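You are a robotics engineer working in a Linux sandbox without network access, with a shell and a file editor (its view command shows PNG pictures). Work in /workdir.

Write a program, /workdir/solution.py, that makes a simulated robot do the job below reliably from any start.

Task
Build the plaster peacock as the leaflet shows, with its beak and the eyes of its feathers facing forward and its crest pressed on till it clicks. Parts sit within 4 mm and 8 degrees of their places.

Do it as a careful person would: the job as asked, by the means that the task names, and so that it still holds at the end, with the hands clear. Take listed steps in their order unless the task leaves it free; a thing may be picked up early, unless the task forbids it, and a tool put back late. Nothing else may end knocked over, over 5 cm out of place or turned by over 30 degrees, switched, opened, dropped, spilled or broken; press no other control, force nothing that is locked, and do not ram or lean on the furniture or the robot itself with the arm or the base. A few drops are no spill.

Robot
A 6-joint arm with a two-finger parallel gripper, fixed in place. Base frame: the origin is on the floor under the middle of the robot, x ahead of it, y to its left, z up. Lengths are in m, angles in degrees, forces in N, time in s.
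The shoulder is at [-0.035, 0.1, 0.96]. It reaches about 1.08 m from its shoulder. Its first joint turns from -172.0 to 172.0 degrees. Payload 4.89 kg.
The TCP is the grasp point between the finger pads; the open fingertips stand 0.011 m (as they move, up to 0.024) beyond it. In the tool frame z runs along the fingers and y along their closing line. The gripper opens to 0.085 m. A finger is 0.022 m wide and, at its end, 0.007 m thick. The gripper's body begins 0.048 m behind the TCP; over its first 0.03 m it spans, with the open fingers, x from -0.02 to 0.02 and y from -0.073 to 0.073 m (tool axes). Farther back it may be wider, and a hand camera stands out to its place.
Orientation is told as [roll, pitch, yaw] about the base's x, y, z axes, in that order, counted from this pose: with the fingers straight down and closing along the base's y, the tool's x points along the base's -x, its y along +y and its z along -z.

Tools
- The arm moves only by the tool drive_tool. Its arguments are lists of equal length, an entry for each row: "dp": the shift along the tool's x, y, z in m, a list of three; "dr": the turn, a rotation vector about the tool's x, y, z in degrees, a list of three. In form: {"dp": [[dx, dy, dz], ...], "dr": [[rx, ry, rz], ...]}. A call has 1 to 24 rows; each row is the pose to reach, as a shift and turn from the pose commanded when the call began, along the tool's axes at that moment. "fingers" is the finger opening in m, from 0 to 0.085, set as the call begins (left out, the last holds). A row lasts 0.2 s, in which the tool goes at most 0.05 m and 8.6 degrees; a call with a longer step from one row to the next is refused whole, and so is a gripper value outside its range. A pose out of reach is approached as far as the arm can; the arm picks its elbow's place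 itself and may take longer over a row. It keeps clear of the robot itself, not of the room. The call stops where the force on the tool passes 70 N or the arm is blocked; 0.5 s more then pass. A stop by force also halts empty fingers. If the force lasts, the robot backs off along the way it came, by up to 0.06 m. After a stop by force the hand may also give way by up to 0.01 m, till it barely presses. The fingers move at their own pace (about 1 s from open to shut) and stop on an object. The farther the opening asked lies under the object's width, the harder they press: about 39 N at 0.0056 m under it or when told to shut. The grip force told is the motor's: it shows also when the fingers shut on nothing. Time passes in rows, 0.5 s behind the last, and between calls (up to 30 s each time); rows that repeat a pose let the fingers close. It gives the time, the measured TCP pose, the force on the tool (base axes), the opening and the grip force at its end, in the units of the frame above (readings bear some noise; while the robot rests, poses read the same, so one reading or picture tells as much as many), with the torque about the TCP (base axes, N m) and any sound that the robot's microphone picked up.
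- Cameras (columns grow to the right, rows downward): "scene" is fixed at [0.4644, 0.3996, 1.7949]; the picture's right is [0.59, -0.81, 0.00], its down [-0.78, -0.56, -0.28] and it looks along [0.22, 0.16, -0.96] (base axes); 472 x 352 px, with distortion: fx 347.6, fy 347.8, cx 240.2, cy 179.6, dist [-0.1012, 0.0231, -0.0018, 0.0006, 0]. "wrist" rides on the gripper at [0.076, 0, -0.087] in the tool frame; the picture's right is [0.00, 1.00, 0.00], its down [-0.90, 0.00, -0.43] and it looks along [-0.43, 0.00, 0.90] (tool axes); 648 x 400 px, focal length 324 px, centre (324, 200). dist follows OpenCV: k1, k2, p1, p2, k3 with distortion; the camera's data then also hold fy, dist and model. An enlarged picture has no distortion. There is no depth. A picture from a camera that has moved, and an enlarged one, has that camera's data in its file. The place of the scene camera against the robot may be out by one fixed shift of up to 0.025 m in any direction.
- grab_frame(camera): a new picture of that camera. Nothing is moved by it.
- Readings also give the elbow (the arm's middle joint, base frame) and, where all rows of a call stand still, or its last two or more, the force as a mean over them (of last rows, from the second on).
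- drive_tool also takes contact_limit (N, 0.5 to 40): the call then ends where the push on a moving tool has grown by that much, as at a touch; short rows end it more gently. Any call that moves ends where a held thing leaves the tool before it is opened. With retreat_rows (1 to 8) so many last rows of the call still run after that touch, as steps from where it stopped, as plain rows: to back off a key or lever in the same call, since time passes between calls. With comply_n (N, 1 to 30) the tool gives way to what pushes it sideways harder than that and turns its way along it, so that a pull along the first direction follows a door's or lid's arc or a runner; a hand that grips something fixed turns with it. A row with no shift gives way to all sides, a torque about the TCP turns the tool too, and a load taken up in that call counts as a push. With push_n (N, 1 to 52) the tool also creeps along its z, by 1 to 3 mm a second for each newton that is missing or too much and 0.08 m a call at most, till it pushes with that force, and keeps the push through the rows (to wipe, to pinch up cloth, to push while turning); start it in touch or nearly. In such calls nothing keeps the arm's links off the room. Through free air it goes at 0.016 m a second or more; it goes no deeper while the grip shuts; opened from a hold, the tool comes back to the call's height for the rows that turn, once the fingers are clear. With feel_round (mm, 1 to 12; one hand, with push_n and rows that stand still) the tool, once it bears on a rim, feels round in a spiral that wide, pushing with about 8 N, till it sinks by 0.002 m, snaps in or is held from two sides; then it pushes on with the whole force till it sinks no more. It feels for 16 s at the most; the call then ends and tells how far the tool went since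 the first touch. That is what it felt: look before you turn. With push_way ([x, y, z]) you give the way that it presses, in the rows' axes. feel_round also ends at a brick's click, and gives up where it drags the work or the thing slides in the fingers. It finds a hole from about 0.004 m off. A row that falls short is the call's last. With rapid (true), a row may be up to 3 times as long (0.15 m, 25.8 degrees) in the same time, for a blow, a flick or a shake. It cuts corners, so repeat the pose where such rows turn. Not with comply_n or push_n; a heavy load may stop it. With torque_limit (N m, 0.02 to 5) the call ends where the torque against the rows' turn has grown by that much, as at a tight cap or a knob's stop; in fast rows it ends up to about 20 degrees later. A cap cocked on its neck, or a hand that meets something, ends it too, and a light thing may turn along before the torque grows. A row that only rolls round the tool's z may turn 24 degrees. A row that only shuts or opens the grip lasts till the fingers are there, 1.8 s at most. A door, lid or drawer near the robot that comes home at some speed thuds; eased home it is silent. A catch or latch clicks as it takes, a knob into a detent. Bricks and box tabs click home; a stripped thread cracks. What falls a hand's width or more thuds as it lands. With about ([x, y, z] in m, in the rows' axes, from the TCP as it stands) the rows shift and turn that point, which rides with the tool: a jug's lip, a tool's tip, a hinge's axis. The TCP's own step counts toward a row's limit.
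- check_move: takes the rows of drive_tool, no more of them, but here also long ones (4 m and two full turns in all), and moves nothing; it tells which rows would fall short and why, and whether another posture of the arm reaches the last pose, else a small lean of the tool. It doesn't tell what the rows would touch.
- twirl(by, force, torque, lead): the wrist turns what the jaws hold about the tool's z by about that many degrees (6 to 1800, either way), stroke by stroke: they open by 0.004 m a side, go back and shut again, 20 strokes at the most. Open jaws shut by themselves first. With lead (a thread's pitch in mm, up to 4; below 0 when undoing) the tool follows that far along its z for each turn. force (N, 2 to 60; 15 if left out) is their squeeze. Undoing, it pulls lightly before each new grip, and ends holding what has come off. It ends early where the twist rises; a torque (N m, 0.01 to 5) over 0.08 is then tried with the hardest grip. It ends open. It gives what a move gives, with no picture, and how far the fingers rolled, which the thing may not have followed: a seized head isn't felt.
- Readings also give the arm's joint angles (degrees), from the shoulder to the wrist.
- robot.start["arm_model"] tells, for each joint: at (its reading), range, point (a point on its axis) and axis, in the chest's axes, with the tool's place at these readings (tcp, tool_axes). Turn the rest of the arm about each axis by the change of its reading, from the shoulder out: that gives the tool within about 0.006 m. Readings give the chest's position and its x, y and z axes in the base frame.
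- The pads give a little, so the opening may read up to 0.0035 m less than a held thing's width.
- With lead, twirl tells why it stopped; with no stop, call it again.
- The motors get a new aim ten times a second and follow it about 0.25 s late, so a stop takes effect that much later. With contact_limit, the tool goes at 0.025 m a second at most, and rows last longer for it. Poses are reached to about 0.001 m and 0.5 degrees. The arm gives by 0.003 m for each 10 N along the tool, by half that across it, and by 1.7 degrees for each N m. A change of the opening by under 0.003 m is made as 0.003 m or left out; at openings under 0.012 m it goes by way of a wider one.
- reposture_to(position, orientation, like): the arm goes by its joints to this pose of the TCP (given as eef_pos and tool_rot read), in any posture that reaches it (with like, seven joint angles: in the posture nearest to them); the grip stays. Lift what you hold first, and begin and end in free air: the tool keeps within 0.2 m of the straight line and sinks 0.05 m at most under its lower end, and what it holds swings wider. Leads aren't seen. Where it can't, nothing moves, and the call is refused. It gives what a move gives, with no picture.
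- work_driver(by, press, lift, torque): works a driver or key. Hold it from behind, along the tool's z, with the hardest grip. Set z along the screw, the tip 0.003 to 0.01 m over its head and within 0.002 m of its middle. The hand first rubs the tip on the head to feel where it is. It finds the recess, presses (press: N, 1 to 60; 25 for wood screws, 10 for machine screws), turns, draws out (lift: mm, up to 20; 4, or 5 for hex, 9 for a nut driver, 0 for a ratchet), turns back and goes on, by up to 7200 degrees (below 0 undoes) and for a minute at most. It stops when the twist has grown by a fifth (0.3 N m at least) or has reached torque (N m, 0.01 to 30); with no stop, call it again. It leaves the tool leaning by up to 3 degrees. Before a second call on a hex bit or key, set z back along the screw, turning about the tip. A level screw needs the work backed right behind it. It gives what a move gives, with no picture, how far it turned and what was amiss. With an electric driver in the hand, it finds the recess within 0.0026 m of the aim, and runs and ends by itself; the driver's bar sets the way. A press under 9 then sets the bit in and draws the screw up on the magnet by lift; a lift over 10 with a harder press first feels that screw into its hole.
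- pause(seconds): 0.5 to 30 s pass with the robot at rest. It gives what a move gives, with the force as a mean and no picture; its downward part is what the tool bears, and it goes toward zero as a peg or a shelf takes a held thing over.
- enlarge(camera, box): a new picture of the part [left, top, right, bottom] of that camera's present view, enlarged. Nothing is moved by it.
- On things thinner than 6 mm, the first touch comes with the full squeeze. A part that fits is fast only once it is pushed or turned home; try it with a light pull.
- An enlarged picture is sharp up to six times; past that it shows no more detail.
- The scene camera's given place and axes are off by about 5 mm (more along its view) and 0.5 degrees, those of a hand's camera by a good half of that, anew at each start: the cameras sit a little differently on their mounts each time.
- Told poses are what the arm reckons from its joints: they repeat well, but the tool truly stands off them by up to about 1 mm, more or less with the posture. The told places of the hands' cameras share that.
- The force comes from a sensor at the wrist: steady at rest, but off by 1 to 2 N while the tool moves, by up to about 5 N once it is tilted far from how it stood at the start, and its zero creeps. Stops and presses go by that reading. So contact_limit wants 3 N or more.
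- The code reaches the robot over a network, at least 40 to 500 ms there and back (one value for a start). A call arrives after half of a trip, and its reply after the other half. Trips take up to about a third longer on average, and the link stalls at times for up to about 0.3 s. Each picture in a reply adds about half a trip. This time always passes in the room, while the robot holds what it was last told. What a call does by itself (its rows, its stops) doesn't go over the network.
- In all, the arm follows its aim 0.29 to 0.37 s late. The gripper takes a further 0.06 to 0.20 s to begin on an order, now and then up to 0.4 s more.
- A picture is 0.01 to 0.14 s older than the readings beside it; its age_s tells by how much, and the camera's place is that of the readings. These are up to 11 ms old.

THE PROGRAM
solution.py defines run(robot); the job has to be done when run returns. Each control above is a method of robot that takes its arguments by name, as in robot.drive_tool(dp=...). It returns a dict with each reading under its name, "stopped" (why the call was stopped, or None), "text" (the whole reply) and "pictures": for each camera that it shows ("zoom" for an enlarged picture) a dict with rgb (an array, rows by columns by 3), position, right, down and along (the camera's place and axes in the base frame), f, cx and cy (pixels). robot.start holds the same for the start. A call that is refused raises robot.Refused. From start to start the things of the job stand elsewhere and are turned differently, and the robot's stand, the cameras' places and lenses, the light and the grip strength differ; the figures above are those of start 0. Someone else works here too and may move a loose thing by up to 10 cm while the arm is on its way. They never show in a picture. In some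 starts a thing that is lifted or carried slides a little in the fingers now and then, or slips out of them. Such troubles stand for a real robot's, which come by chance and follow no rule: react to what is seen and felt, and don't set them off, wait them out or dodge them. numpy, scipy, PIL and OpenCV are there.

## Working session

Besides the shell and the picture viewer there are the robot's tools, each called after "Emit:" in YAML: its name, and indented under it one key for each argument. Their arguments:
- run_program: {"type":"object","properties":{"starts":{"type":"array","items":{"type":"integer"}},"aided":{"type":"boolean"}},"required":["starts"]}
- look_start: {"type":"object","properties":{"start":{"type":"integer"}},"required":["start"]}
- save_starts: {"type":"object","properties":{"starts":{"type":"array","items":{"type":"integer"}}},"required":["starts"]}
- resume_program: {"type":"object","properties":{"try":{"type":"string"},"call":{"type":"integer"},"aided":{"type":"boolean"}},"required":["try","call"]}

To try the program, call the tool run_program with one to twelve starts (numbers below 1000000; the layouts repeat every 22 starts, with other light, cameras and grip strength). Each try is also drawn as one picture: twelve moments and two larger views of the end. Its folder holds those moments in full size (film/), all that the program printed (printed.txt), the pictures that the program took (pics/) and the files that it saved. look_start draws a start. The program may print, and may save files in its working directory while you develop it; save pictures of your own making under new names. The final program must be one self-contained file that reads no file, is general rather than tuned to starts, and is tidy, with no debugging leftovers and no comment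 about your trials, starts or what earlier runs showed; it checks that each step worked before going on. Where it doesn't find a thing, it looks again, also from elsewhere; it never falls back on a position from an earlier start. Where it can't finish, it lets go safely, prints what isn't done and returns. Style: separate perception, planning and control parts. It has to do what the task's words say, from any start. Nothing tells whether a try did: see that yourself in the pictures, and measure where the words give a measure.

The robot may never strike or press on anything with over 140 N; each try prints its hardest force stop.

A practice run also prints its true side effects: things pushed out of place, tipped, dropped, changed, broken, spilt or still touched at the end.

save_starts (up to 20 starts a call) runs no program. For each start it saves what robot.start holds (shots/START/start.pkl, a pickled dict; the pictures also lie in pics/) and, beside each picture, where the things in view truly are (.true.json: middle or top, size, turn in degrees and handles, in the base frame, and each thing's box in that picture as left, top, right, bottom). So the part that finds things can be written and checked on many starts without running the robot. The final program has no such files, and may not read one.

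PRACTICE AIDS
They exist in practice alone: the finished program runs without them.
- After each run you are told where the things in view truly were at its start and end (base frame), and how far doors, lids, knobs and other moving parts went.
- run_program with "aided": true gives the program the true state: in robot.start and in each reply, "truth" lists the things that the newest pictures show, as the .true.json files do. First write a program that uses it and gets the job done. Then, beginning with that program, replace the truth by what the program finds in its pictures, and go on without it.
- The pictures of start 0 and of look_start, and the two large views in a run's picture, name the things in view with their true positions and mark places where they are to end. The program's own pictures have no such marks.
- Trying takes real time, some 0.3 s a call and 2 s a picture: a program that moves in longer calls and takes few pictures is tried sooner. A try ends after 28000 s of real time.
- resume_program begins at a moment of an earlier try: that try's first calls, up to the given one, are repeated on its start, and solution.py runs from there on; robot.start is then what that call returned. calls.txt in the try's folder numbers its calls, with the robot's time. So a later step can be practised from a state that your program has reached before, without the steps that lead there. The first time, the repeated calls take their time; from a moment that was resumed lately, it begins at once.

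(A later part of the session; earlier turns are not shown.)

```bash
cd /workdir; cat src/a_geometry.py src/b_kit.py
```

```text
"""Builds the plaster peacock: feathers from the outside in, then body, neck and crest.

Lengths are in metres and angles in degrees; a pose is a 4 x 4 matrix.
Parts of the program: geometry, the kit, perception, planning, control, the job.
"""
import copy
import functools
import itertools
import math
from collections import namedtuple

import cv2
import numpy as np
from scipy.optimize import least_squares
from scipy.sparse import coo_matrix
from scipy.sparse.csgraph import dijkstra
from scipy.spatial import ConvexHull, cKDTree
from scipy.spatial.transform import Rotation

MM = 0.001
UP = np.array([0.0, 0.0, 1.0])


class Trouble(Exception):
    """A step did not work; the job may try it again."""


class NoWay(Trouble):
    """The planner found no way to a pose; nothing has moved."""


# ============================================================================
# Geometry
# ============================================================================

def rigid(rotation=None, position=(0, 0, 0)):
    pose = np.eye(4)
    if rotation is not None:
        pose[:3, :3] = rotation
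    pose[:3, 3] = position
    return pose


def shift(x=0.0, y=0.0, z=0.0):
    return rigid(position=(x, y, z))


def turn(axis, degrees):
    """A turn about the axis 'x', 'y' or 'z'."""
    i, j = {"x": (1, 2), "y": (2, 0), "z": (0, 1)}[axis]
    c, s = math.cos(math.radians(degrees)), math.sin(math.radians(degrees))
    pose = np.eye(4)
    pose[i, i], pose[i, j], pose[j, i], pose[j, j] = c, -s, s, c
    return pose


def standing(x, y, z, yaw):
    return shift(x, y, z) @ turn("z", yaw)


def twist(step):
    """The pose of a shift step[:3] and a rotation vector step[3:]."""
    return rigid(cv2.Rodrigues(np.radians(np.array(step[3:], float)))[0], step[:3])


def untwist(pose):
    return np.r_[pose[:3, 3], Rotation.from_matrix(pose[:3, :3]).as_rotvec(degrees=True)]


def inverse(pose):
    return rigid(pose[:3, :3].T, -pose[:3, :3].T @ pose[:3, 3])


def moved(pose, points):
    return np.asarray(points) @ pose[:3, :3].T + pose[:3, 3]


def unit(vectors):
    return vectors / np.linalg.norm(vectors, axis=-1, keepdims=True)


def gap(a, b):
    """Distance and angle between two poses."""
    step = untwist(inverse(a) @ b)
    return np.linalg.norm(step[:3]), np.linalg.norm(step[3:])


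def between(a, b, share):
    return a @ twist(untwist(inverse(a) @ b) * share)


def heading(vector):
    return np.degrees(np.arctan2(vector[1], vector[0]))


def lean(vector):
    """Angle of a unit vector from straight up."""
    return np.degrees(np.arccos(np.clip(vector[2], -1, 1)))


def onto(a, b):
    """The shortest turn that takes the direction a to the direction b."""
    return rigid(Rotation.align_vectors([b], [a])[0].as_matrix())


def thinned(points, spacing):
    return points[np.sort(np.unique(np.floor(points / spacing), axis=0, return_index=True)[1])]


def box_corners(low, high):
    return np.array(list(itertools.product(*zip(low, high))), float)


def ring(rx, ry, z, y=0.0, count=24, power=2.0):
    """Points of a level ellipse (or a squarer oval) about the z axis."""
    a = np.linspace(0, 2 * np.pi, count, endpoint=False)
    c, s = np.cos(a), np.sin(a)
    scale = (abs(c) ** power + abs(s) ** power) ** (-1 / power)
    return np.c_[rx * c * scale, y + ry * s * scale, np.full(count, z)]


def ovoid(radii, centre, low, high, count=32):
    """Points of an ellipsoid that is cut off flat at two heights."""
    ends = np.arcsin(np.clip((np.array([low, high]) - centre[2]) / radii[2], -0.995, 0.995))
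    return np.vstack([ring(radii[0] * np.cos(a), radii[1] * np.cos(a), radii[2] * np.sin(a), count=count)
                      for a in np.linspace(*ends, count // 2 - 2)]) + centre


def slab(outline, front, back):
    """An outline in x and z, drawn out along y."""
    return np.array([(x, y, z) for x, z in np.asarray(outline)[:, :2] for y in (front, back)])


class Piece:
    """A convex solid of one paint, given by points in millimetres.

    `traced` says that its outline is looked for in pictures, and `slack` how rough that outline is.
    """

    def __init__(self, paint, points, traced=True, slack=0.0):
        hull = ConvexHull(np.asarray(points) * MM)
        self.paint, self.traced, self.slack = paint, traced, slack
        self.points, self.triangles = hull.points[hull.vertices], hull.points[hull.simplices]
        self.planes = hull.equations[np.unique(hull.equations.round(7), axis=0, return_index=True)[1]]
        self.centre = (self.points.min(0) + self.points.max(0)) / 2
        self.radius = np.linalg.norm(self.points - self.centre, axis=1).max()

    def surface(self, spacing):
        """Points that lie at most about `spacing` apart all over the solid."""
        a, b, c = self.triangles.transpose(1, 0, 2)
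        areas = np.linalg.norm(np.cross(b - a, c - a), axis=1) / 2
        count, chance = int(8 * areas.sum() / spacing ** 2) + 1, np.random.default_rng(0)
        picks = self.triangles[chance.choice(len(areas), count, p=areas / areas.sum())]
        return (picks * chance.dirichlet((1, 1, 1), count)[:, :, None]).sum(1)

    def ray_depths(self, origin, rays):
        """How far each unit ray runs till it enters the solid; infinite where it misses."""
        depths = np.full(len(rays), np.inf)
        to_centre = self.centre - origin
        near = np.flatnonzero(to_centre @ to_centre - (rays @ to_centre) ** 2 < self.radius ** 2)
        if len(near):
            rate = rays[near] @ self.planes[:, :3].T
            at = -(self.planes[:, :3] @ origin + self.planes[:, 3]) / np.where(rate == 0, 1e-12, rate)
            enters = np.where(rate < 0, at, -np.inf).max(1)
            leaves = np.where(rate >= 0, at, np.inf).min(1)
            depths[near] = np.where((enters < leaves) & (enters > 0), enters, np.inf)
        return depths


# ============================================================================
# The kit and the hand: shapes in millimetres, the front toward -y and z up
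# ============================================================================

# Where the pads can close on a thing: the middle, the closing line, the spots (tool x
# and z) where the middle may lie on the pads, and how much worse it is than the best way.
Pinch = namedtuple("Pinch", "middle line spots cost")


class Kind:
    """The shape of a thing, the paint that it is known by, and the ways to pinch it.

    `foot` is its height over the table when it stands; `pegged` says that it ends in a peg.
    """

    def __init__(self, name, paint, pieces, pinches=(), spacing=3 * MM, foot=0.0, pegged=False, turned=False):
        self.name, self.paint, self.pieces, self.pinches = name, paint, pieces, pinches
        self.spacing, self.foot, self.pegged, self.turned = spacing, foot, pegged, turned
        self.points = np.vstack([piece.points for piece in pieces])
        self.corners = box_corners(self.points.min(0), self.points.max(0))
        self.centre = self.corners.mean(0)
        self.radius = np.linalg.norm(self.points - self.centre, axis=1).max()

    def skin(self):
        surfaces = [piece.surface(self.spacing) for piece in self.pieces]
        return thinned(np.vstack([self.points] + surfaces), self.spacing)

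    def painted_centre(self):
        return np.vstack([piece.surface(self.spacing) for piece in self.pieces if piece.paint == self.paint]).mean(0)

    def painted_area(self):
        """The area that its paint covers in a picture, as a mean over all sides."""
        return ConvexHull(np.vstack([piece.points for piece in self.pieces if piece.paint == self.paint])).area / 4

    def rests(self):
        """The poses in which it can rest on a table at height zero, upright first."""
        facets, weight = ConvexHull(self.points).equations, self.painted_centre
        heights = -(facets[:, :3] @ weight + facets[:, 3])
        downs = [-UP]
        for index in np.argsort(heights)[:(heights < 1.3 * heights.min()).sum()]:
            down = facets[index, :3]
            overhang = (facets[:, :3] @ (weight + heights[index] * down) + facets[:, 3]).max()
            known = any(abs(down[2] - other[2]) < 0.3 if self.turned else down @ other > 0.7 for other in downs)
            if overhang < 0.01 * MM and not known:
                downs.append(down)
        return [shift(z=self.foot)] + [self.laid(onto(down, -UP), 0.0) for down in downs[1:]]

    def laid(self, pose, level):
        """The pose raised or lowered till the thing touches a table."""
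        return shift(z=level - moved(pose, self.points)[:, 2].min()) @ pose

    def spun(self, pose):
        """The poses that look the same as this one."""
        return [pose @ turn("z", angle) for angle in range(0, 360, 15)] if self.turned else [pose]


class Thing:
    """Something on the table or in the hand; `seat` tells where it is plugged in, if it is."""

    def __init__(self, kind, pose):
        self.kind, self.pose, self.seat = kind, pose, None

    @property
    def middle(self):
        return moved(self.pose, self.kind.centre)

    def home(self):
        """The pose at the bottom of its seat."""
        return min(self.kind.spun(self.seat.pose), key=lambda pose: gap(pose, self.pose)[1])

    def window(self, margin=10 * MM):
        """The corners of a box round it."""
        return moved(self.pose, box_corners(self.kind.corners[0] - margin, self.kind.corners[-1] + margin))

    def __str__(self):
        return f"{self.kind.paint} feather" if self.kind.name == "feather" else self.kind.name


FAN = shift(0, 42 * MM, 34 * MM)
FAN_RADIUS, SOCKET_STEP = 62, 20
SOCKET_DEPTH, BLOCK_DEPTH = 24 * MM, 20 * MM
BLOCK_SOCKETS = [shift(x * MM, 0, 10 * MM) for x in (-90, -30, 30, 90)]


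def make_plinth():
    def arc(radius, low, high, count):
        angles = np.radians(np.linspace(low, high, count))
        return np.c_[radius * np.cos(angles), 34 + radius * np.sin(angles)]

    foot = np.r_[arc(FAN_RADIUS, 0, 22.5, 7), [(FAN_RADIUS, 23)]]
    pieces = [Piece("teal", np.r_[slab(arc(FAN_RADIUS, 22.5, 157.5, 37), 32, 52),
                                  slab(arc(FAN_RADIUS - 1, 22.5, 157.5, 37), 31, 53)]),
              Piece("teal", slab(np.r_[foot, foot * (-1, 1)], 31, 53), traced=False),
              Piece("white", np.vstack([ring(rx, ry, z, count=48, power=3) for rx, ry, z in
                                        ((105, 78, 0), (105.2, 78.2, 13), (100.2, 73, 23))]), slack=1.7 * MM),
              Piece("white", box_corners((-5, -23, 23), (5, -1, 33)), traced=False)]
    mouth = slab([(-4.3, FAN_RADIUS - 0.11), (0, FAN_RADIUS + 0.05), (4.3, FAN_RADIUS - 0.11)], -4.3, 4.3)
    for k in range(-3, 4):
        pieces.append(Piece("dark", moved(shift(0, 42, 34) @ turn("y", k * SOCKET_STEP), mouth)))
    for x, z in arc(54, 10, 170, 17):
        pieces.append(Piece("gold", slab(ring(2.75, 2.75, 0, z, 12) + (x, 0, 0), 30.6, 30.7)))
    pinches = [Pinch((0, 42, 80), (0, 1, 0), [(0, 0)], 0), Pinch((0, -12, 29), (1, 0, 0), [(0, 21), (6, 21.5)], 1)]
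    return Kind("plinth", "teal", pieces, pinches, 5 * MM)


def make_feather(paint):
    half = [(4.5, 30), (17.5, 74), (19.1, 82), (20.4, 90), (20.15, 98), (17.7, 108), (11.7, 116), (3.6, 120)]
    rim = [(side * x, z) for x, z in half for side in (-1, 1)]
    face = [(side * (x - 0.8), z - 0.8 * (z > 100)) for x, z in half for side in (-1, 1)]
    pieces = [Piece(paint, np.r_[slab(rim, -3.2, 3.2), slab(face, -4, 4)]),
              Piece(paint, box_corners((-4, -4, 0), (4, 4, 30)))]
    for shade, rx, rz, z, y in (("white", 14.5, 18, 94.7, -4.4), ("teal", 11.4, 14.4, 93.6, -4.5),
                                ("dark", 6.3, 7.7, 92.6, -4.65)):
        pieces.append(Piece(shade, slab(ring(rx, rz, 0, z), y - 0.02, y)))
    pinches = [Pinch((0, 0, 94), (0, 1, 0), [(0, 0), (0, 12)], 0),
               Pinch((0, 0, 93), (1, 0, 0), [(0, 20), (9.3, 20.3), (-9.3, 20.3)], 2)]
    return Kind("feather", paint, pieces, pinches, foot=10 * MM, pegged=True)


def make_body():
    pieces = [Piece("blue", ovoid((24.7, 36.7, 27.35), (0, 0, 20.2), 0, 43)),
              Piece("dark", box_corners((-5.37, -16.37, 43), (5.37, -5.63, 43.03))),
              Piece("dark", box_corners((-5.4, -11.4, -0.03), (5.4, 11.4, 0)))]
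    for side, (x, y, z, ry, rz) in itertools.product((-1, 1), (
            (19.5, -0.4, 32.4, 19.3, 5.75), (21.8, 3.4, 26.3, 18.4, 5.5), (22.1, 7.8, 19.9, 16.4, 5))):
        pieces.append(Piece("green", ovoid((3.4, ry, rz), (side * x, y, z), 0, 43, 16), traced=False))
    pinches = [Pinch((0, 0, 22), (turn("z", yaw) @ turn("y", roll))[:3, 0], [(0, 10)], np.hypot(yaw, roll) / 15)
               for yaw in (0, -15, 15) for roll in (0, -15, 15)]
    return Kind("body", "blue", pieces, pinches + [Pinch((0, 0, 21), (0, 1, 0), [(0, 6)], 3)])


def make_neck():
    rings = [ring(r, r, z, y, 16) for z, r, y in ((17.6, 9.25, 0), (26, 10.6, -0.2), (36, 9.55, -3.1),
                                                  (46, 8.05, -3), (56, 7.1, -0.45), (68, 6.75, 2.3))]
    pieces = [Piece("blue", np.r_[lower, upper]) for lower, upper in zip(rings, rings[1:])]
    pieces += [Piece("blue", ovoid((8.85, 11.35, 9.5), (0, -0.95, 74.2), 0, 81.2, 24)),
               Piece("white", box_corners((-4.9, -4.9, 0), (4.9, 4.9, 17.6))),
               Piece("white", np.vstack([ring(r, r, z, count=12) for r, z in ((3, 81.2), (3, 87.5), (2, 88.5))])),
               Piece("yellow", np.r_[slab(ring(3.75, 3.75, 0, 73.3, 12), -11, -11),
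                                     slab(ring(0.5, 0.5, 0, 70.8, 6), -22.5, -22.5)])]
    pinches = [Pinch((0, -1, 74), (1, 0, 0), [(0, 4), (0, 14)], 0)]
    pinches += [Pinch((0, -2.5, z), turn("z", roll)[:3, 0], [(0, 17), (6.5, 19.5), (-6.5, 19.5)], 1)
                for z in (31, 40) for roll in (0, 34, 79, 101, 146)]
    return Kind("neck", "blue", pieces, pinches, pegged=True)


def make_crest():
    pieces = [Piece("gold", np.r_[ring(6.9, 6.9, 0), ring(6.9, 6.9, 7.7)]),
              Piece("gold", np.r_[ring(6.9, 6.9, 7.7), ring(8.95, 8.95, 16), ring(7.1, 7.1, 19)]),
              Piece("dark", np.r_[ring(3.2, 3.2, -0.03, count=12), ring(3.2, 3.2, 0, count=12)])]
    pinches = [Pinch((0, 0, 14), (1, 0, 0), [(0, 13), (0, 17), (7, 20), (-7, 20)], 0)]
    return Kind("crest", "gold", pieces, pinches, turned=True)


def make_block():
    pieces = [Piece("wood", box_corners((-120, -35, 29.9), (120, 35, 30)), slack=MM),
              Piece("side", box_corners((-120, -35, 0), (120, 35, 29.9)), traced=False)]
    for x in (socket[0, 3] / MM for socket in BLOCK_SOCKETS):
        pieces.append(Piece("dark", box_corners((x - 4.5, -4.5, 30), (x + 4.5, 4.5, 30.03))))
    return Kind("block", "wood", pieces, spacing=6 * MM)


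def make_leaflet():
    board = [(x, y + thickness, z) for x in (-210, 210) for y, z in ((0, 0), (135, 265)) for thickness in (0, 3)]
    stand = box_corners((-210, 3, 0), (210, 193, 3))
    pieces = [Piece("white", board, slack=2 * MM), Piece("white", stand, traced=False)]
    return Kind("leaflet", "white", pieces, spacing=10 * MM)


PLINTH, BODY, NECK, CREST = make_plinth(), make_body(), make_neck(), make_crest()
BLOCK, LEAFLET = make_block(), make_leaflet()
GREEN, YELLOW, PINK, PURPLE = (make_feather(paint) for paint in ("green", "yellow", "pink", "purple"))


def fan_socket(number):
    return FAN @ turn("y", number * SOCKET_STEP) @ shift(z=FAN_RADIUS * MM - SOCKET_DEPTH)


# A step of the leaflet: what goes on what, where, and how far it slides in.
Step = namedtuple("Step", "kind host places depth")
STEPS = [Step(GREEN, PLINTH, [fan_socket(-3), fan_socket(3)], SOCKET_DEPTH),
         Step(YELLOW, PLINTH, [fan_socket(-2), fan_socket(2)], SOCKET_DEPTH),
         Step(PINK, PLINTH, [fan_socket(-1), fan_socket(1)], SOCKET_DEPTH),
         Step(PURPLE, PLINTH, [fan_socket(0)], SOCKET_DEPTH),
         Step(BODY, PLINTH, [shift(0, -12 * MM, 23 * MM)], 10 * MM),
         Step(NECK, BODY, [shift(0, -11 * MM, 25.4 * MM)], 17.6 * MM),
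         Step(CREST, NECK, [shift(z=81.2 * MM)], 7.3 * MM)]


class Seat:
    """A place on a host where a part is plugged in along its own z."""

    def __init__(self, host, place, depth):
        self.host, self.place, self.depth = host, place, depth

    @property
    def pose(self):
        return self.host.pose @ self.place


WIDEST = 85 * MM
CAMERA = rigid((turn("y", -25.52) @ turn("z", 90))[:3, :3], (76 * MM, 0, -87 * MM))


def fingertip(opening):
    """How far the fingertips stand beyond the TCP."""
    return 24 * MM - 0.93 * (57 * MM - math.sqrt((57 * MM) ** 2 - (opening / 2 - 5 * MM) ** 2))


@functools.lru_cache(maxsize=None)
def hand_boxes(opening):
    """The low and high corners of boxes round the hand in the tool frame, the two pads first."""
    half, tip = opening / 2 / MM, fingertip(opening) / MM
    fingers = [((-11, half, tip - 38), (11, half + 8, tip)),
               ((-14, half + 4, tip - 46), (14, half + 16, tip - 22)),
               ((-20, half + 2, tip - 72), (20, min(half + 35, 75), tip - 42))]
    boxes = [box for (x0, y0, z0), (x1, y1, z1) in fingers
             for box in (((x0, y0, z0), (x1, y1, z1)), ((x0, -y1, z0), (x1, -y0, z1)))]
    boxes += [((-20, -73, -82), (20, 73, -47)), ((-38, -46, -142), (38, 46, -64)), ((-65, -25, -136), (-37, 25, -84)),
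              ((57, -23, -111), (106, 23, -64)), ((30, -23, -126), (70, 23, -90)), ((-47, -47, -200), (47, 47, -142))]
    return np.array(boxes).transpose(1, 0, 2) * MM


@functools.lru_cache(maxsize=None)
def hand_kind(opening):
    """The parts of the hand that its camera can see."""
    low, high = hand_boxes(opening)[:, :8] / MM
    return Kind("hand", "hand", [Piece("hand", box_corners(a, b)) for a, b in zip(low, high)])
```

```bash
cd /workdir; cat src/c1_fit.py src/c2_world.py
```

```text
# ============================================================================
# Perception: pictures, paints, and fitting a model's edges to a picture
# ============================================================================

# Hue, its tolerance and the least saturation of the coloured paints.
HUES = {"blue": (222, 22, 0.33), "green": (113, 41, 0.33), "teal": (177, 24, 0.28), "pink": (336, 20, 0.3),
        "purple": (274, 24, 0.28), "yellow": (47, 16, 0.64), "gold": (44, 24, 0.6)}


def ramp(value, middle, width):
    return np.clip((value - middle) / width + 0.5, 0, 1)


def likeness(paint, hsv):
    """How much colours look like a paint: 0 to 1, or a relative brightness for the plain paints."""
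    hue, saturation, value = hsv[..., 0], hsv[..., 1], hsv[..., 2]
    if paint == "dark":
        return -np.log(value + 0.06)
    if paint == "wood":
        return 2.5 * np.log(value + 0.06)
    if paint == "white":
        return ramp(-saturation, -0.27, 0.3) * ramp(value, 0.22, 0.1)
    middle, tolerance, least = HUES[paint]
    like = ramp(-abs((hue - middle + 180) % 360 - 180), -tolerance, 10) * ramp(saturation, least, 0.14)
    if paint in ("gold", "yellow"):
        glint = ramp(value, 0.8, 0.08) * ramp(-abs(hue - 58), -13, 6) * ramp(saturation, 0.2, 0.1)
        like = np.maximum(like, glint)
    if paint == "gold":
        like = np.maximum(like, ramp(value, 0.82, 0.06) * ramp(-saturation, -0.22, 0.1))
    return like


def shows_paint(paint, hsv):
    return likeness(paint, hsv) > (1.2 if paint == "dark" else 0.5)


def told_camera(data):
    axes = np.array([data["right"], data["down"], data["along"]]).T
    return rigid(Rotation.from_matrix(axes).as_matrix(), data["position"])


class Picture:
    """An undistorted picture with its camera; columns and rows count from the picture's corner."""

    def __init__(self, data, told, correction=np.eye(4), hand=None):
        self.told, self.camera = told, told @ correction
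        self.f, self.centre = data["f"], np.array([data["cx"], data["cy"]])
        self.rgb = cv2.GaussianBlur(np.asarray(data["rgb"], np.float32) / 255, (0, 0), 0.7)
        self.size = np.array(self.rgb.shape[1::-1])
        self.hand = [hand] if hand else []

    def project(self, points, camera=None):
        local = moved(inverse(self.camera if camera is None else camera), points)
        return self.centre + self.f * local[..., :2] / np.maximum(local[..., 2:], 0.01)

    def rays(self, pixels):
        flat = (pixels - self.centre) / self.f
        return unit(np.concatenate([flat, np.ones(flat.shape[:-1] + (1,))], -1)) @ self.camera[:3, :3].T

    def on_level(self, pixels, height):
        """Where the pixels' rays meet a level plane."""
        rays = self.rays(pixels)
        return self.camera[:3, 3] + rays * (height - self.camera[2, 3]) / np.minimum(rays[..., 2:], -1e-3)

    def shows(self, pixels, border=0):
        return ((pixels >= border) & (pixels < self.size - border)).all(-1)

    def pixels_per_metre(self, point):
        return self.f / np.linalg.norm(point - self.camera[:3, 3])

    def colours(self, pixels):
        at = (pixels - 0.5).astype(np.float32)
        return cv2.remap(self.rgb, at[..., 0], at[..., 1], cv2.INTER_LINEAR, borderMode=cv2.BORDER_REPLICATE)

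    def mask(self, paint):
        """Where a coloured paint shows without glare."""
        hsv = cv2.cvtColor(self.rgb, cv2.COLOR_RGB2HSV)
        return shows_paint(paint, hsv) & (hsv[..., 1] > (0.45 if paint == "gold" else 0.1))

    def first_hits(self, pixels, things):
        """For each pixel the depth, the thing and the paint that it should show."""
        rays = self.rays(pixels)
        depths = np.full(len(rays), np.inf)
        owners, paints = np.full(len(rays), None), np.full(len(rays), "", "U8")
        for thing in things:
            back = inverse(thing.pose)
            origin, local = moved(back, self.camera[:3, 3]), rays @ back[:3, :3].T
            for piece in thing.kind.pieces:
                here = piece.ray_depths(origin, local)
                nearer = here < depths
                depths[nearer], owners[nearer], paints[nearer] = here[nearer], thing, piece.paint
        return depths, owners, paints


class Edges:
    """The edges that a thing should show in a picture, and where they are found within `reach` metres."""

    def __init__(self, thing, picture, others, reach):
        self.picture = picture
        self.scale = picture.pixels_per_metre(thing.middle)
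        self._predict(thing, others)
        self.found, self.seen = self.pixels.copy(), np.zeros(len(self.pixels), bool)
        if len(self.pixels):
            self._search(np.maximum(reach * self.scale + self.slacks, 2.5))

    def _predict(self, thing, others):
        picture, rows = self.picture, []
        spacing = max(3.0, thing.kind.radius * self.scale / 28)
        for piece in thing.kind.pieces:
            if not piece.traced:
                continue
            flat = picture.project(moved(thing.pose, piece.points))
            order = cv2.convexHull(flat.astype(np.float32), returnPoints=False).ravel()
            a, b = order, np.roll(order, -1)
            lengths = np.linalg.norm(flat[b] - flat[a], axis=1) + 1e-9
            ends = np.cumsum(lengths)
            count = int(np.clip(ends[-1] / spacing, 4, 400))
            along = (np.arange(count) + 0.5) * ends[-1] / count
            side = np.searchsorted(ends, along)
            share = 1 - (ends[side] - along)[:, None] / lengths[side, None]
            tangents = (flat[b] - flat[a])[side] / lengths[side, None]
            rows.append((piece.points[a[side]] * (1 - share) + piece.points[b[side]] * share,
                         tangents[:, ::-1] * [1, -1], np.full(count, piece.paint, "U8"), np.full(count, piece.slack)))
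        points, normals, paints, slacks = (np.concatenate(column) for column in zip(*rows))
        world = moved(thing.pose, points)
        pixels = picture.project(world)
        own = np.linalg.norm(world - picture.camera[:3, 3], axis=1)
        probes = np.concatenate([pixels + normals * offset for offset in (-0.8, 0.8, 3.0)])
        things = [thing] + [other for other in others if other is not thing] + picture.hand
        depths, owners, met = (column.reshape(3, -1) for column in picture.first_hits(probes, things))
        covered = ((owners[1:] != thing) & (depths[1:] < own - 3 * MM)).any(0)
        keep = (picture.shows(pixels, 4) & (owners[0] == thing) & (met[0] == paints) & ~covered
                & (depths[0] > own - 12 * MM) & (met[1] != paints) & (met[2] != paints))
        self.points, self.normals, self.paints = points[keep], normals[keep], paints[keep]
        self.pixels, self.slacks = pixels[keep], slacks[keep] * self.scale

    def _search(self, reaches):
        offsets = np.arange(-np.ceil(reaches.max()) - 3, np.ceil(reaches.max()) + 3.1, 0.5)
        line = self.pixels[:, None] + offsets[None, :, None] * self.normals[:, None]
        sideways = self.normals[:, None, ::-1] * [1, -1]
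        profile = np.mean([self.picture.colours(line + k * sideways) for k in (-1, 0, 1)], axis=0)
        hsv = cv2.cvtColor(profile, cv2.COLOR_RGB2HSV)
        like = np.zeros(profile.shape[:2])
        for paint in set(self.paints):
            like[self.paints == paint] = likeness(paint, hsv[self.paints == paint])
        inner = offsets[3:-3]
        fall = like[:, :-6] - like[:, 6:]
        slope = np.linalg.norm(profile[:, 2:-4] - profile[:, 4:-2], axis=2)
        fall[abs(inner) > reaches[:, None] + 2] = 0
        score = np.clip(fall, 0, 1) * np.sqrt(slope) * np.exp(-0.5 * (inner / reaches[:, None]) ** 2)
        best = score.argmax(1)
        near = abs(inner - inner[best, None]) < 1.1
        best = np.where(near, slope, 0).argmax(1)
        near = abs(inner - inner[best, None]) < 1.1
        weights = near * (slope + 1e-6) ** 2
        self.found = self.pixels + self.normals * ((weights @ inner) / weights.sum(1))[:, None]
        self.seen = np.where(near, fall, 0).max(1) > 0.35

    def misses(self, pose, camera=None):
        """By how many pixels the model at this pose misses each edge that was found."""
        flat = self.picture.project(moved(pose, self.points[self.seen]), camera)
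        return ((flat - self.found[self.seen]) * self.normals[self.seen]).sum(1)

    def residuals(self, pose, camera, reach):
        noise = np.hypot(0.4, 0.1 * MM * self.scale) + 3 * self.slacks[self.seen]
        width = np.maximum(1.5 * noise, reach * self.scale / 3)
        misses = self.misses(pose, camera)
        softened = np.sign(misses) * width * np.sqrt(np.log1p((misses / width) ** 2))
        return softened / noise / np.sqrt(max(1.0, len(misses) / 40))

    def matched(self, pose):
        return (abs(self.misses(pose)) < np.hypot(1.0, 0.45 * MM * self.scale) + self.slacks[self.seen]).sum()


class Match(namedtuple("Match", "found expected")):
    """How many edge points were found where the model expects them."""

    @property
    def share(self):
        return self.found / max(self.expected, 20)

    @property
    def evidence(self):
        return 2 * self.found - self.expected


def fit(thing, pictures, others, spread, reaches=(4 * MM, 2 * MM, 1 * MM, 0.6 * MM), pivot=None):
    """Moves the thing to where the pictures show it; tells how many of its edges agree with them.

    `spread` tells how far it may be off along and about the axes of the `pivot` frame.
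    """
    start, spread, step = thing.pose, np.asarray(spread, float), np.zeros(6)
    pivot = start if pivot is None else pivot
    rest = inverse(pivot) @ start
    for reach in reaches:
        edges = [Edges(thing, picture, others, reach) for picture in pictures]

        def residuals(x):
            pose = pivot @ twist(x * spread) @ rest
            return np.concatenate([x] + [e.residuals(pose, None, reach) for e in edges])

        step = least_squares(residuals, step, max_nfev=12, xtol=1e-4, ftol=1e-4).x
        thing.pose = pivot @ twist(step * spread) @ rest
    return Match(sum(e.matched(thing.pose) for e in edges), sum(len(e.points) for e in edges))


def calibrate(plinth, pictures, others):
    """Finds the hand camera's error on its mount from pictures of the plinth; returns the correction."""
    spread = np.array([20 * MM, 20 * MM, 10 * MM, 0.05, 0.05, 5, 3 * MM, 3 * MM, 4 * MM, 0.4, 0.4, 0.4])
    start, step = plinth.pose, np.zeros(12)
    for reach in np.array([6, 5, 3, 2, 1, 1]) * MM:
        edges = [Edges(plinth, picture, others, reach) for picture in pictures]

        def residuals(x):
            pose, correction = start @ twist((x * spread)[:6]), twist((x * spread)[6:])
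            return np.concatenate([3 * x] + [e.residuals(pose, e.picture.told @ correction, max(reach, 2 * MM))
                                             for e in edges])

        step = least_squares(residuals, step, max_nfev=15).x
        plinth.pose, correction = start @ twist((step * spread)[:6]), twist((step * spread)[6:])
        for picture in pictures:
            picture.camera = picture.told @ correction
    return correction


# ============================================================================
# Perception: what is known of the table and the things on it
# ============================================================================

class Table:
    """Maps of the table's top: its outline, and where it is bare or bears known things."""

    CELL, REACH = 4 * MM, 1.4

    def __init__(self):
        self.outline = self.usable = np.zeros((int(2 * self.REACH / self.CELL),) * 2, bool)

    def places(self):
        along = (np.arange(len(self.usable)) + 0.5) * self.CELL - self.REACH
        return np.stack(np.meshgrid(along, along, indexing="ij"), -1)

    def cells(self, points):
        index = np.clip(((points[..., :2] + self.REACH) / self.CELL).astype(int), 0, len(self.usable) - 1)
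        return index[..., 0], index[..., 1]

    def look_up(self, layer, points):
        return layer[self.cells(points)]

    def room(self, things):
        """For each cell the distance to the table's edge or to the nearest of the things."""
        free = self.usable.astype(np.uint8)
        for thing in things:
            outline = np.column_stack(self.cells(moved(thing.pose, thing.kind.points))[::-1]).astype(np.int32)
            cv2.fillConvexPoly(free, cv2.convexHull(outline), 0)
        return cv2.distanceTransform(free, cv2.DIST_L2, cv2.DIST_MASK_PRECISE) * self.CELL


class World:
    """The things that have been found, the table, and the height of its top."""

    def __init__(self):
        self.things, self.table, self.level = [], Table(), None

    def all_of(self, kind):
        return [thing for thing in self.things if thing.kind is kind]

    def one_of(self, kind):
        return next(iter(self.all_of(kind)), None)

    def without(self, *left_out):
        return [thing for thing in self.things if thing not in left_out]

    def riders(self, host):
        """The things that are plugged into a host, and those on them."""
        direct = [thing for thing in self.things if thing.seat and thing.seat.host is host]
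        return direct + [rider for thing in direct for rider in self.riders(thing)]

    def put(self, thing, pose):
        """Gives a thing a new pose, and takes what is plugged into it along."""
        for rider in self.riders(thing):
            rider.pose = pose @ inverse(thing.pose) @ rider.pose
        thing.pose = pose

    def built_in(self, thing):
        return bool(thing.seat) and (thing.seat.host.kind is PLINTH or self.built_in(thing.seat.host))

    def vacant(self, pose, mover=None):
        return not any(thing.seat and np.linalg.norm(thing.pose[:3, 3] - pose[:3, 3]) < 8 * MM
                       for thing in self.without(mover))

    def block_seats(self):
        return [Seat(block, socket @ turn("z", yaw), BLOCK_DEPTH) for block in self.all_of(BLOCK)
                for socket in BLOCK_SOCKETS for yaw in (0, 90, 180, 270)]

    def open_places(self, step):
        return [place for place in step.places
                if not any(thing.seat and thing.seat.place is place for thing in self.things)]

    def open_steps(self):
        return [step for step in STEPS if self.open_places(step)]

    def spares(self, step):
        """The parts for a step that are not in their places; only those on the plinth, if there are such."""
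        spares = [thing for thing in self.all_of(step.kind)
                  if not (thing.seat and any(thing.seat.place is place for place in step.places))]
        return [thing for thing in spares if self.built_in(thing)] or spares
```

```bash
cd /workdir; cat src/c3_find.py src/d1_motion.py
```

```text
# ============================================================================
# Perception: finding things in pictures
# ============================================================================

Blob = namedtuple("Blob", "pixel area")


def silhouettes(picture, things, paints=None):
    """Where the things should show, with a narrow border; with `paints` only these pieces and the printed leaflet."""
    mask = np.zeros(picture.size[::-1], np.uint8)
    for thing in things + picture.hand:
        border = min(int(6 * MM * picture.pixels_per_metre(thing.middle)) + 2, 24)
        for piece in thing.kind.pieces:
            points = moved(thing.pose, piece.points)
            ahead = moved(inverse(picture.camera), points)[:, 2].mean() > 0.01
            if ahead and (paints is None or piece.paint in paints or thing.kind is LEAFLET):
                outline = cv2.convexHull(picture.project(points).astype(np.int32))
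                cv2.fillConvexPoly(mask, outline, 1)
                cv2.polylines(mask, [outline], True, 1, border)
    return mask > 0


def strange_blobs(picture, paint, things):
    """Patches of a paint that none of the things accounts for, the largest first."""
    mask = (picture.mask(paint) & ~silhouettes(picture, things, HUES)).astype(np.uint8)
    mask = cv2.morphologyEx(mask, cv2.MORPH_OPEN, np.ones((2, 2), np.uint8), anchor=(0, 0))
    _, _, stats, centres = cv2.connectedComponentsWithStats(mask)
    blobs = [Blob(centre + 1.5, area) for centre, area in zip(centres[1:], stats[1:, cv2.CC_STAT_AREA]) if area > 11]
    return sorted(blobs, key=lambda blob: -blob.area)


def sightings(picture, kind, world):
    """Points over the table where a patch of paint could be a thing of this kind, the likeliest first."""
    found = []
    for blob in strange_blobs(picture, kind.paint, world.things):
        point = picture.on_level(blob.pixel, world.level + kind.painted_centre[2] / 2)
        share = blob.area / picture.pixels_per_metre(point) ** 2 / kind.painted_area
        if 0.2 < share < 4 and world.table.look_up(world.table.outline, point) and picture.shows(blob.pixel, 8):
            found.append((abs(math.log(share)), point))
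    return [point for _, point in sorted(found, key=lambda pair: pair[0])]


class Patch:
    """A coarse grid of pixels round a point, for comparing guesses at a thing with what the picture shows."""

    def __init__(self, picture, kind, point, others):
        self.picture, self.kind = picture, kind
        middle, half = picture.project(point), 1.25 * kind.radius * picture.pixels_per_metre(point)
        grid = np.linspace(-half, half, 44)
        pixels = middle + np.stack(np.meshgrid(grid, grid), -1).reshape(-1, 2)
        pixels = pixels[picture.shows(pixels)]
        self.pixels, self.depths = pixels, picture.first_hits(pixels, others + picture.hand)[0]
        hsv = cv2.cvtColor(picture.colours(pixels[None]), cv2.COLOR_RGB2HSV)[0]
        self.seen = {piece.paint: shows_paint(piece.paint, hsv) for piece in kind.pieces}
        cells, free = tuple(pixels.astype(int).T[::-1]), ~silhouettes(picture, others, HUES)
        painted = np.any([picture.mask(paint) for paint in self.seen if paint in HUES], axis=0)
        painted = cv2.morphologyEx(painted.astype(np.uint8), cv2.MORPH_CLOSE, np.ones((5, 5), np.uint8))
        labels = cv2.connectedComponents(painted * free)[1][cells] * picture.mask(kind.paint)[cells]
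        votes = np.bincount(labels, (labels > 0) / (np.sum((pixels - middle) ** 2, axis=1) / half ** 2 + 0.03), 2)
        self.free, self.own = free[cells], labels == max(votes.argmax(), 1)

    def paints(self, pose):
        depths, _, paints = self.picture.first_hits(self.pixels, [Thing(self.kind, pose)])
        return np.where(depths < self.depths, paints, "")

    def centred(self, pose):
        """The pose shifted over the table till its paint lies where the picture has it."""
        drawn = (self.paints(pose) == self.kind.paint) & self.free
        if not drawn.any() or not self.own.any():
            return pose
        height = moved(pose, self.kind.painted_centre)[2]
        here, there = (self.picture.on_level(self.pixels[mask].mean(0), height) for mask in (drawn, self.own))
        return rigid(position=there - here) @ pose

    def agreement(self, pose):
        """The share of the pixels in which the thing at this pose shows as the picture has it."""
        paints = self.paints(pose)
        plain = (paints != "") & (paints != self.kind.paint) & ~self.seen[self.kind.paint]
        exact = np.any([(paints == paint) & seen for paint, seen in self.seen.items()], axis=0)
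        return (exact.sum() + 0.6 * (plain & ~exact).sum()) / max(((paints != "") | self.own).sum(), 1)


def on_table(thing, pictures, others, reaches=(6 * MM, 3 * MM, 1.5 * MM, 1 * MM), spread=8 * MM):
    """Fits a thing that rests on something level."""
    upright = thing.kind.turned and abs(thing.pose[2, 2]) > 0.9
    spreads = (spread, spread, 0.4 * MM, 0.3, 0.3, 0.01 if upright else 8)
    return fit(thing, pictures, others, spreads, reaches, rigid(position=thing.middle))


def recognise(kind, picture, point, level, others):
    """The thing of this kind that shows round a point, resting at a level, and its score from 0 to 1."""
    patch, pixel, guesses = Patch(picture, kind, point, others), picture.project(point), []
    for rest in kind.rests[:1] if kind is PLINTH else kind.rests:
        for yaw in range(0, 15 if kind.turned and abs(rest[2, 2]) > 0.9 else 360, 15):
            pose = standing(0, 0, level, yaw) @ rest
            centre = moved(pose, kind.painted_centre)
            pose = patch.centred(rigid(position=picture.on_level(pixel, centre[2]) - centre) @ pose)
            guesses.append((patch.agreement(pose), pose))
    starts = []
    for _, pose in sorted(guesses, key=lambda guess: -guess[0]):
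        if len(starts) < 5 and all(gap(pose, other)[1] > 40 for other in starts):
            starts.append(pose)
    results = []

    def refine(start):
        thing = Thing(kind, start)
        match = on_table(thing, [picture], others)
        results.append((patch.agreement(thing.pose), match, thing))
        most = max(20, *(match.expected for _, match, _ in results))
        return max(results, key=lambda result: result[0] + result[1].evidence / most / 3)

    _, _, best = [refine(start) for start in starts][-1]
    agreement, match, best = refine(kind.laid(best.pose @ turn("z", 180), moved(best.pose, kind.points)[:, 2].min()))
    return best, (agreement + match.share) / 2


def find_plinth(pictures):
    """The plinth, from pictures taken at several places; None if it is in fewer than two of them."""
    marks = [(blob, picture) for picture in pictures for blob in strange_blobs(picture, PLINTH.paint, [])[:3]]
    pairs = sorted(itertools.combinations(marks, 2), key=lambda pair: -min(blob.area for blob, _ in pair))
    for (blob, picture), (other_blob, other) in pairs:
        if other is picture:
            continue
        rays = np.c_[picture.rays(blob.pixel), -other.rays(other_blob.pixel)]
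        base = other.camera[:3, 3] - picture.camera[:3, 3]
        depths = np.linalg.lstsq(rays, base, rcond=None)[0]
        share = blob.area * (depths[0] / picture.f) ** 2 / PLINTH.painted_area
        if np.linalg.norm(rays @ depths - base) > 20 * MM or depths.min() < 0.1 or not 0.25 < share < 3:
            continue
        point = picture.camera[:3, 3] + rays[:, 0] * depths[0]
        plinth, _ = recognise(PLINTH, picture, point, point[2] - PLINTH.painted_centre[2], [])
        spread = (20 * MM, 20 * MM, 20 * MM, 0.01, 0.01, 8)
        fit(plinth, pictures, [], spread, np.array([16, 12, 8, 5, 3]) * MM)
        if Patch(picture, PLINTH, point, []).agreement(plinth.pose) > 0.6:
            return plinth
    return None


def map_table(world, pictures):
    """Learns the table's colour round the plinth and marks where its top is; returns each picture's bare pixels."""
    table = world.table
    places = np.dstack([table.places(), np.full(table.usable.shape, world.level)])
    around = abs(np.linalg.norm(places - world.one_of(PLINTH).pose[:3, 3], axis=-1) - 0.17) < 0.04
    seen, bare, masks = np.zeros_like(around), np.zeros_like(around), []
    for picture in pictures:
        pixels = picture.project(places)
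        cells = tuple(np.clip(pixels, 0, picture.size - 1).astype(int).transpose(2, 0, 1)[::-1])
        visible = picture.shows(pixels) & ~silhouettes(picture, world.things)[cells]
        hsv = cv2.cvtColor(picture.rgb, cv2.COLOR_RGB2HSV)
        samples = hsv[cells][visible & around]
        if len(samples) > 200:
            hue, saturation, _ = np.median(samples[samples[:, 1] >= np.median(samples[:, 1])], axis=0)
        masks.append((abs(hsv[..., 0] - hue) < 16) & (hsv[..., 1] > 0.62 * saturation))
        seen, bare = seen | visible, bare | (visible & masks[-1][cells])
    speck = np.ones((4, 4), np.uint8)
    _, labels = cv2.connectedComponents(cv2.morphologyEx(bare.astype(np.uint8), cv2.MORPH_OPEN, speck))
    top = np.isin(labels, labels[around & (labels > 0)])
    outline = np.zeros(top.shape, np.uint8)
    cv2.fillConvexPoly(outline, cv2.convexHull(np.argwhere(top)[:, ::-1].astype(np.int32)), 1)
    table.outline = outline > 0
    table.usable = table.outline & (cv2.morphologyEx((seen & ~bare).astype(np.uint8), cv2.MORPH_OPEN, speck) == 0)
    return masks


def find_leaflet(world, pictures, bare_masks):
    """The leaflet, by the edges of its board against the bare table; None if there are none such."""
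    table, corners = world.table, LEAFLET.pieces[0].points
    width, up = corners[:, 0].max(), unit(corners[corners[:, 2].argmax()] * (0, 1, 1))
    rim = [((x, 0, 0), up) for x in np.linspace(-0.95, 0.95, 20) * width]
    rim += [(up * along + (side * width, 0, 0), (-side, 0, 0)) for along in np.linspace(0.02, 0.16, 8) for side in (-1, 1)]
    points, inward = (np.array(column, float) for column in zip(*rim))
    probes = np.stack([points + 13 * MM * inward, points - 13 * MM * inward])
    edge = cv2.morphologyEx(table.usable.astype(np.uint8), cv2.MORPH_GRADIENT, np.ones((3, 3), np.uint8)) > 0
    edge[1::2] = edge[:, 1::2] = False
    feet = np.c_[table.places()[edge], np.full(edge.sum(), world.level)]
    open_masks = [~silhouettes(picture, world.things) for picture in pictures]
    best, best_pose = 0.0, None
    for yaw in range(0, 360, 3):
        places = feet[table.look_up(table.outline, feet + moved(turn("z", yaw), (0, 0.06, 0)))]
        scores = np.zeros(len(places))
        for picture, bare, clear in zip(pictures, bare_masks, open_masks):
            pixels = picture.project(places[:, None, None] + moved(turn("z", yaw), probes))
            columns, rows = np.moveaxis(np.clip(pixels, 0, picture.size - 1).astype(int), -1, 0)
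            valid, is_bare = (picture.shows(pixels) & clear[rows, columns]).all(1), bare[rows, columns]
            scores += (valid & ~is_bare[:, 0] & is_bare[:, 1]).mean(1) - (valid & is_bare[:, 0]).mean(1)
        if scores.max(initial=0) > best:
            best, best_pose = scores.max(), standing(*places[scores.argmax()], yaw)
    if best < 0.6:
        return None
    leaflet = Thing(LEAFLET, best_pose)
    on_table(leaflet, pictures, world.things, np.array([16, 10, 6]) * MM)
    return leaflet


def seat_in_blocks(world, pictures, held=None):
    """Seats the standing feathers in their drying blocks, which are looked for under them where need be."""
    for feather in [thing for thing in world.without(held) if thing.kind.name == "feather" and thing.pose[2, 2] > 0.9]:
        if world.built_in(feather):
            continue
        if not block_seat(world, feather):
            tried = []
            for socket, yaw in itertools.product(BLOCK_SOCKETS, (0, 90)):
                block = Thing(BLOCK, feather.pose @ turn("z", yaw) @ inverse(socket))
                share = on_table(block, pictures, world.things, np.array([14, 8, 4, 3]) * MM).share
                holds = np.linalg.norm((block.pose @ socket - feather.pose)[:3, 3]) < 10 * MM
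                tried.append((share * holds, block))
            share, block = max(tried, key=lambda pair: pair[0])
            if share > 0.55:
                overlapped = [old for old in world.all_of(BLOCK) if gap(old.pose, block.pose)[0] < 0.12]
                world.things = world.without(*overlapped) + [block]
        feather.seat = block_seat(world, feather)
        feather.pose = feather.seat.pose if feather.seat else feather.pose


def block_seat(world, feather):
    near = [seat for seat in world.block_seats() if gap(seat.pose, feather.pose)[0] < 10 * MM]
    return min(near, key=lambda seat: gap(seat.pose, feather.pose)[1], default=None)


def fit_seated(thing, pictures, others, heights=(0.0,)):
    """Fits a thing in its seat, which it may not have reached the bottom of."""
    seat, home, results = thing.seat, thing.home(), []
    for height in heights:
        thing.pose = home @ shift(z=height)
        spread = (0.7 * MM, 0.7 * MM, 3 * MM, 2, 2, 0.01 if thing.kind.turned else 2)
        results.append((fit(thing, pictures, others, spread, pivot=home @ shift(z=seat.depth * 0.7)), thing.pose))
    match, thing.pose = max(results, key=lambda result: result[0].evidence)
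    return match


def fit_held(thing, pivot, picture, others, firm=False):
    """Fits a thing between the pads, where it may have slid or swung; `firm` says that its depth there is known."""
    start, results = thing.pose, []
    spread = (2 * MM, 0.5 * MM, (0.2 if firm else 1.5) * MM, 1, 3, 0.01 if thing.kind.turned else 1)
    for swing in (0, -7, 7, -15, 15, -25, 25):
        thing.pose = pivot @ turn("y", swing) @ inverse(pivot) @ start
        match = fit(thing, [picture], others, spread, np.array([6, 3, 1.5, 0.8, 0.6]) * MM, pivot)
        results.append((match.share - abs(swing) / 400, match, thing.pose))
        if match.share > 0.9 and swing == 0:
            break
    _, match, thing.pose = max(results, key=lambda result: result[0])
    return match


# ============================================================================
# Planning: the arm's joints, clearances and paths
# ============================================================================

SHOULDER = np.array([0.06, 0.0, 0.96])
UPPER_ARM, FOREARM, SIDE_STEP, WRIST, TOOL = 0.425, 0.392, 0.134, 0.1, 0.242
FLANGE = rigid([[-1, 0, 0], [0, 0, 1], [0, 1, 0]])
JOINT_RANGES = np.array([(-165, -90, 16, -60, 25, -171), (165, 107, 150, 265, 155, 171)])
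AMPLE = 20 * MM


def joints_for(tool, slack=0.0):
    """The joint angles, elbow up, that put the tool there; None where it is out of reach."""
    wrist = tool[:3, 3] - TOOL * tool[:3, 2] - SHOULDER
    span = math.hypot(wrist[0], wrist[1])
    if span < 1.5 * SIDE_STEP:
        return None
    pan = math.degrees(math.atan2(wrist[1], wrist[0]) - math.asin(SIDE_STEP / span))
    back = turn("z", -pan)[:3, :3]
    axes, wrist = back @ tool[:3, :3], back @ wrist
    pitch, swing = math.atan2(-axes[0, 2], -axes[2, 2]), math.acos(min(max(axes[1, 2], -1), 1))
    out, up = wrist[0] - WRIST * math.cos(pitch), wrist[2] + WRIST * math.sin(pitch)
    cosine = (out ** 2 + up ** 2 - UPPER_ARM ** 2 - FOREARM ** 2) / (2 * UPPER_ARM * FOREARM)
    if abs(cosine) > 1:
        return None
    elbow = math.acos(cosine)
    lift = math.atan2(out, up) - math.atan2(FOREARM * math.sin(elbow), UPPER_ARM + FOREARM * cosine)
    side = np.array([math.cos(pitch), 0, -math.sin(pitch)]) @ axes
    joints = np.r_[pan, np.degrees([lift, elbow, lift + elbow - pitch, swing, math.atan2(side[1], -side[0])])]
    return joints if ((joints > JOINT_RANGES[0] - slack) & (joints < JOINT_RANGES[1] + slack)).all() else None


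def arm_line(joints):
    """Points along the middle of the arm, from the shoulder to the wrist."""
    lift, fore, pitch = np.radians([joints[1], joints[1] + joints[2], joints[1] + joints[2] - joints[3]])
    links = [(0, 0, 0), (UPPER_ARM * np.sin(lift), 0, UPPER_ARM * np.cos(lift)),
             (FOREARM * np.sin(fore), 0, FOREARM * np.cos(fore)), (0, SIDE_STEP, 0),
             (WRIST * np.cos(pitch), 0, -WRIST * np.sin(pitch))]
    return SHOULDER + moved(turn("z", joints[0]), np.cumsum(links, axis=0))


def tool_at(joints):
    return (rigid(position=arm_line(joints)[-1]) @ turn("z", joints[0]) @ turn("y", joints[1] + joints[2] - joints[3])
            @ turn("x", -joints[4]) @ turn("y", joints[5]) @ FLANGE @ shift(z=TOOL))


def box_distances(points, boxes):
    """From each point to the nearest of the boxes."""
    outside = np.maximum(np.maximum(boxes[0] - points[:, None], points[:, None] - boxes[1]), 0)
    return np.sqrt(np.einsum("ijk,ijk->ij", outside, outside).min(1))


class Room:
    """The table and the things on it, for telling how far the arm keeps off them (AMPLE at most)."""

    CELL = 24 * MM

    def __init__(self, things, level):
        self.level = level
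        self.points = np.vstack([[(0, 0, -1)]] + [moved(thing.pose, thing.kind.skin) for thing in things])
        grid = np.floor(self.points / self.CELL)
        _, first, self.cell_of = np.unique(grid @ (1e6, 1e3, 1), return_index=True, return_inverse=True)
        self.cells = (grid[first] + 0.5) * self.CELL

    def tree(self):
        return cKDTree(self.points)

    def over_table(self, tool, opening):
        """The pads may come nearer to the table than the rest of the hand."""
        low, high = hand_boxes(round(opening, 3))
        lowest = np.minimum(low * tool[2, :3], high * tool[2, :3]).sum(1) + tool[2, 3] - self.level
        return min(AMPLE, lowest[2:].min(), 2 * lowest[:2].min() + 2 * MM)

    def round_hand(self, tool, opening):
        boxes, back = hand_boxes(round(opening, 3)), inverse(tool)
        cells = moved(back, self.cells)
        close = np.linalg.norm(cells - (0.01, 0, -0.08), axis=1) < 0.19
        close[close] = box_distances(cells[close], boxes) < AMPLE + self.CELL * 0.87
        near = moved(back, self.points[close[self.cell_of]])
        return box_distances(near, boxes).min(initial=self.over_table(tool, opening))

    def round_arm(self, tool, joints):
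        line = np.r_[arm_line(joints)[1:], moved(tool, [(0, 0, -0.2)])]
        links, offsets = np.diff(line, axis=0), self.cells[:, None] - line[:-1]
        shares = np.clip((offsets * links).sum(2) / (links * links).sum(1), 0, 1)
        nearest = np.linalg.norm(offsets - shares[..., None] * links, axis=2).min()
        return min(nearest - self.CELL / 2, line[:, 2].min() - self.level) - 0.068

    def round_thing(self, kind, pose):
        """Leaves the table out."""
        return min(AMPLE, self.tree.query(moved(pose, kind.skin), distance_upper_bound=AMPLE)[0].min())

    def round_robot(self, joints, opening, load=None):
        """`load` is the kind of a held thing and its pose in the tool frame."""
        tool = tool_at(joints)
        free = min(self.round_hand(tool, opening), self.round_arm(tool, joints))
        if load and free > 0:
            kind, pose = load[0], tool @ load[1]
            free = min(free, self.round_thing(kind, pose), moved(pose, kind.points)[:, 2].min() - self.level)
        return free


def joint_rows(start, end, stride):
    """Joint angles on the straight way between two postures; the tool moves `stride` at most from each to the next."""
    tools = [tool_at(joints) for joints in np.linspace(start, end, 7)]
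    longest = max(max(far, angle * 0.0054) for far, angle in map(gap, tools, tools[1:]))
    return np.linspace(start, end, int(6.3 * longest / stride) + 2)[1:]


def raised(tool, height):
    """The posture with the tool that much higher, drawn in toward the shoulder as far as need be."""
    inward = unit((SHOULDER - tool[:3, 3]) * (1, 1, 0))
    postures = (joints_for(rigid(position=UP * height + inward * draw) @ tool, 5) for draw in np.arange(0, 0.3, 0.02))
    return next((joints for joints in postures if joints is not None), None)


def plan_path(room, start, goal, opening, load=None):
    """The postures to pass on the way between two poses of the tool, the goal's last.

    The way keeps well off all things, and an empty hand crosses high, as far as that can be had.
    """
    ends = [joints_for(start, 12), joints_for(goal, 3)]
    if ends[0] is None or ends[1] is None:
        raise NoWay("a pose is out of reach")
    tight = [(tool[:3, 3], room.round_robot(joints, opening, load)) for tool, joints in zip((start, goal), ends)]

    def clear(*postures):
        for joints in (row for a, b in zip(postures, postures[1:]) for row in joint_rows(a, b, 14 * MM)):
            at = tool_at(joints)[:3, 3]
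            if at[2] < room.level + floor and min(math.dist(at[:2], end[:2]) for end, _ in tight) > 0.07:
                return False
            need = min(margin, *(0.7 * free + margin * 5 * math.dist(at, end) for end, free in tight)) - MM
            if room.round_robot(joints, opening, load) < need:
                return False
        return True

    def escapes(tool, end):
        for back, height in itertools.product((0, 0.04, 0.09), (0, 0.04, 0.08, 0.13, 0.2, 0.3)):
            way = [raised(tool @ shift(z=-back), up) for up in sorted({0, height})]
            if all(joints is not None for joints in way) and (not back or margin < AMPLE) and clear(end, *way):
                yield 1.2 * back + height, way

    for margin, floor in ((AMPLE, 0.0 if load else 0.15), (12 * MM, 0.0), (6 * MM, 0.0)):
        if clear(*ends):
            return ends[1:]
        ways = [sorted(escapes(tool, end), key=lambda way: way[0]) for tool, end in zip((start, goal), ends)]
        for (_, out), (_, home) in sorted(itertools.product(*ways), key=lambda pair: pair[0][0] + pair[1][0]):
            if clear(out[-1], home[-1]):
                return [*out, *home[::-1], ends[1]]
        for (_, out), (_, home) in itertools.product(ways[0][-2:], ways[1][-2:]):
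            above = [np.r_[way[-1][0], -5, 90, 85, 90, way[-1][5]] for way in (out, home)]
            if clear(out[-1], *above, home[-1]):
                return [*out, *above, *home[::-1], ends[1]]
    raise NoWay("no free path")


def view_pose(target, distance, bearing, tilt, roll=0.0):
    """The tool pose whose camera looks at the target along a bearing, `tilt` degrees from straight down."""
    camera = standing(*target, bearing) @ turn("y", 180 - tilt) @ turn("z", 90 + roll) @ shift(z=-distance)
    return camera @ inverse(CAMERA)


def around_shoulder(reach, azimuth, height):
    return moved(standing(*SHOULDER[:2], height, azimuth), (reach, 0, 0))


def overviews(azimuth, level):
    """Three high views that cover the table within reach, round a direction from the shoulder."""
    for side in (-1, 0, 1):
        target = around_shoulder(0.9, azimuth + 17 * side, level)
        sight = target - around_shoulder(0.42, azimuth + 30 * side, level + 0.53)
        yield view_pose(target, np.linalg.norm(sight), heading(sight), lean(-unit(sight)))


def close_views(azimuth, level):
    """Steeper views, from other sides, into what the overviews leave hidden."""
    for reach, side, swing in ((0.85, 0, 0), (0.85, 22, -45), (0.85, -22, 45), (0.85, -22, -25), (0.85, 22, 25),
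                               (0.62, 35, 0), (0.62, 0, 0), (0.62, -35, 0), (0.8, 0, 70), (0.8, 0, -70)):
        yield view_pose(around_shoulder(reach, azimuth + side, level), 0.42, azimuth + side + swing, 24)


def calibration_views(target):
    """Views of a point from several sides and distances, two of them rolled."""
    azimuth = heading(target - SHOULDER)
    for distance, swing, tilt, roll in ((0.25, 0, 30, 0), (0.3, -60, 35, 0), (0.4, 0, 35, -80), (0.3, 60, 35, 0),
                                        (0.3, 0, 30, 80)):
        yield view_pose(target, distance, azimuth + swing, tilt, roll)


def inspection_views(plinth):
    """Views of the peacock, those from its front first."""
    target, backward = moved(plinth.pose, (0, 0.02, 0.11)), heading(plinth.pose[:, 1])
    for swing, tilt, rolls in ((25, 50, [0]), (-25, 50, [0]), (0, 35, [0, 180]), (55, 40, [0, 180]), (-55, 40, [0, 180]),
                               (155, 45, [0]), (-155, 45, [0]), (90, 30, [0]), (-90, 30, [0]), (180, 15, [0])):
        poses = [view_pose(target, 0.3, backward + swing, tilt, roll) for roll in rolls]
        yield next((pose for pose in poses if joints_for(pose) is not None), poses[0])
```

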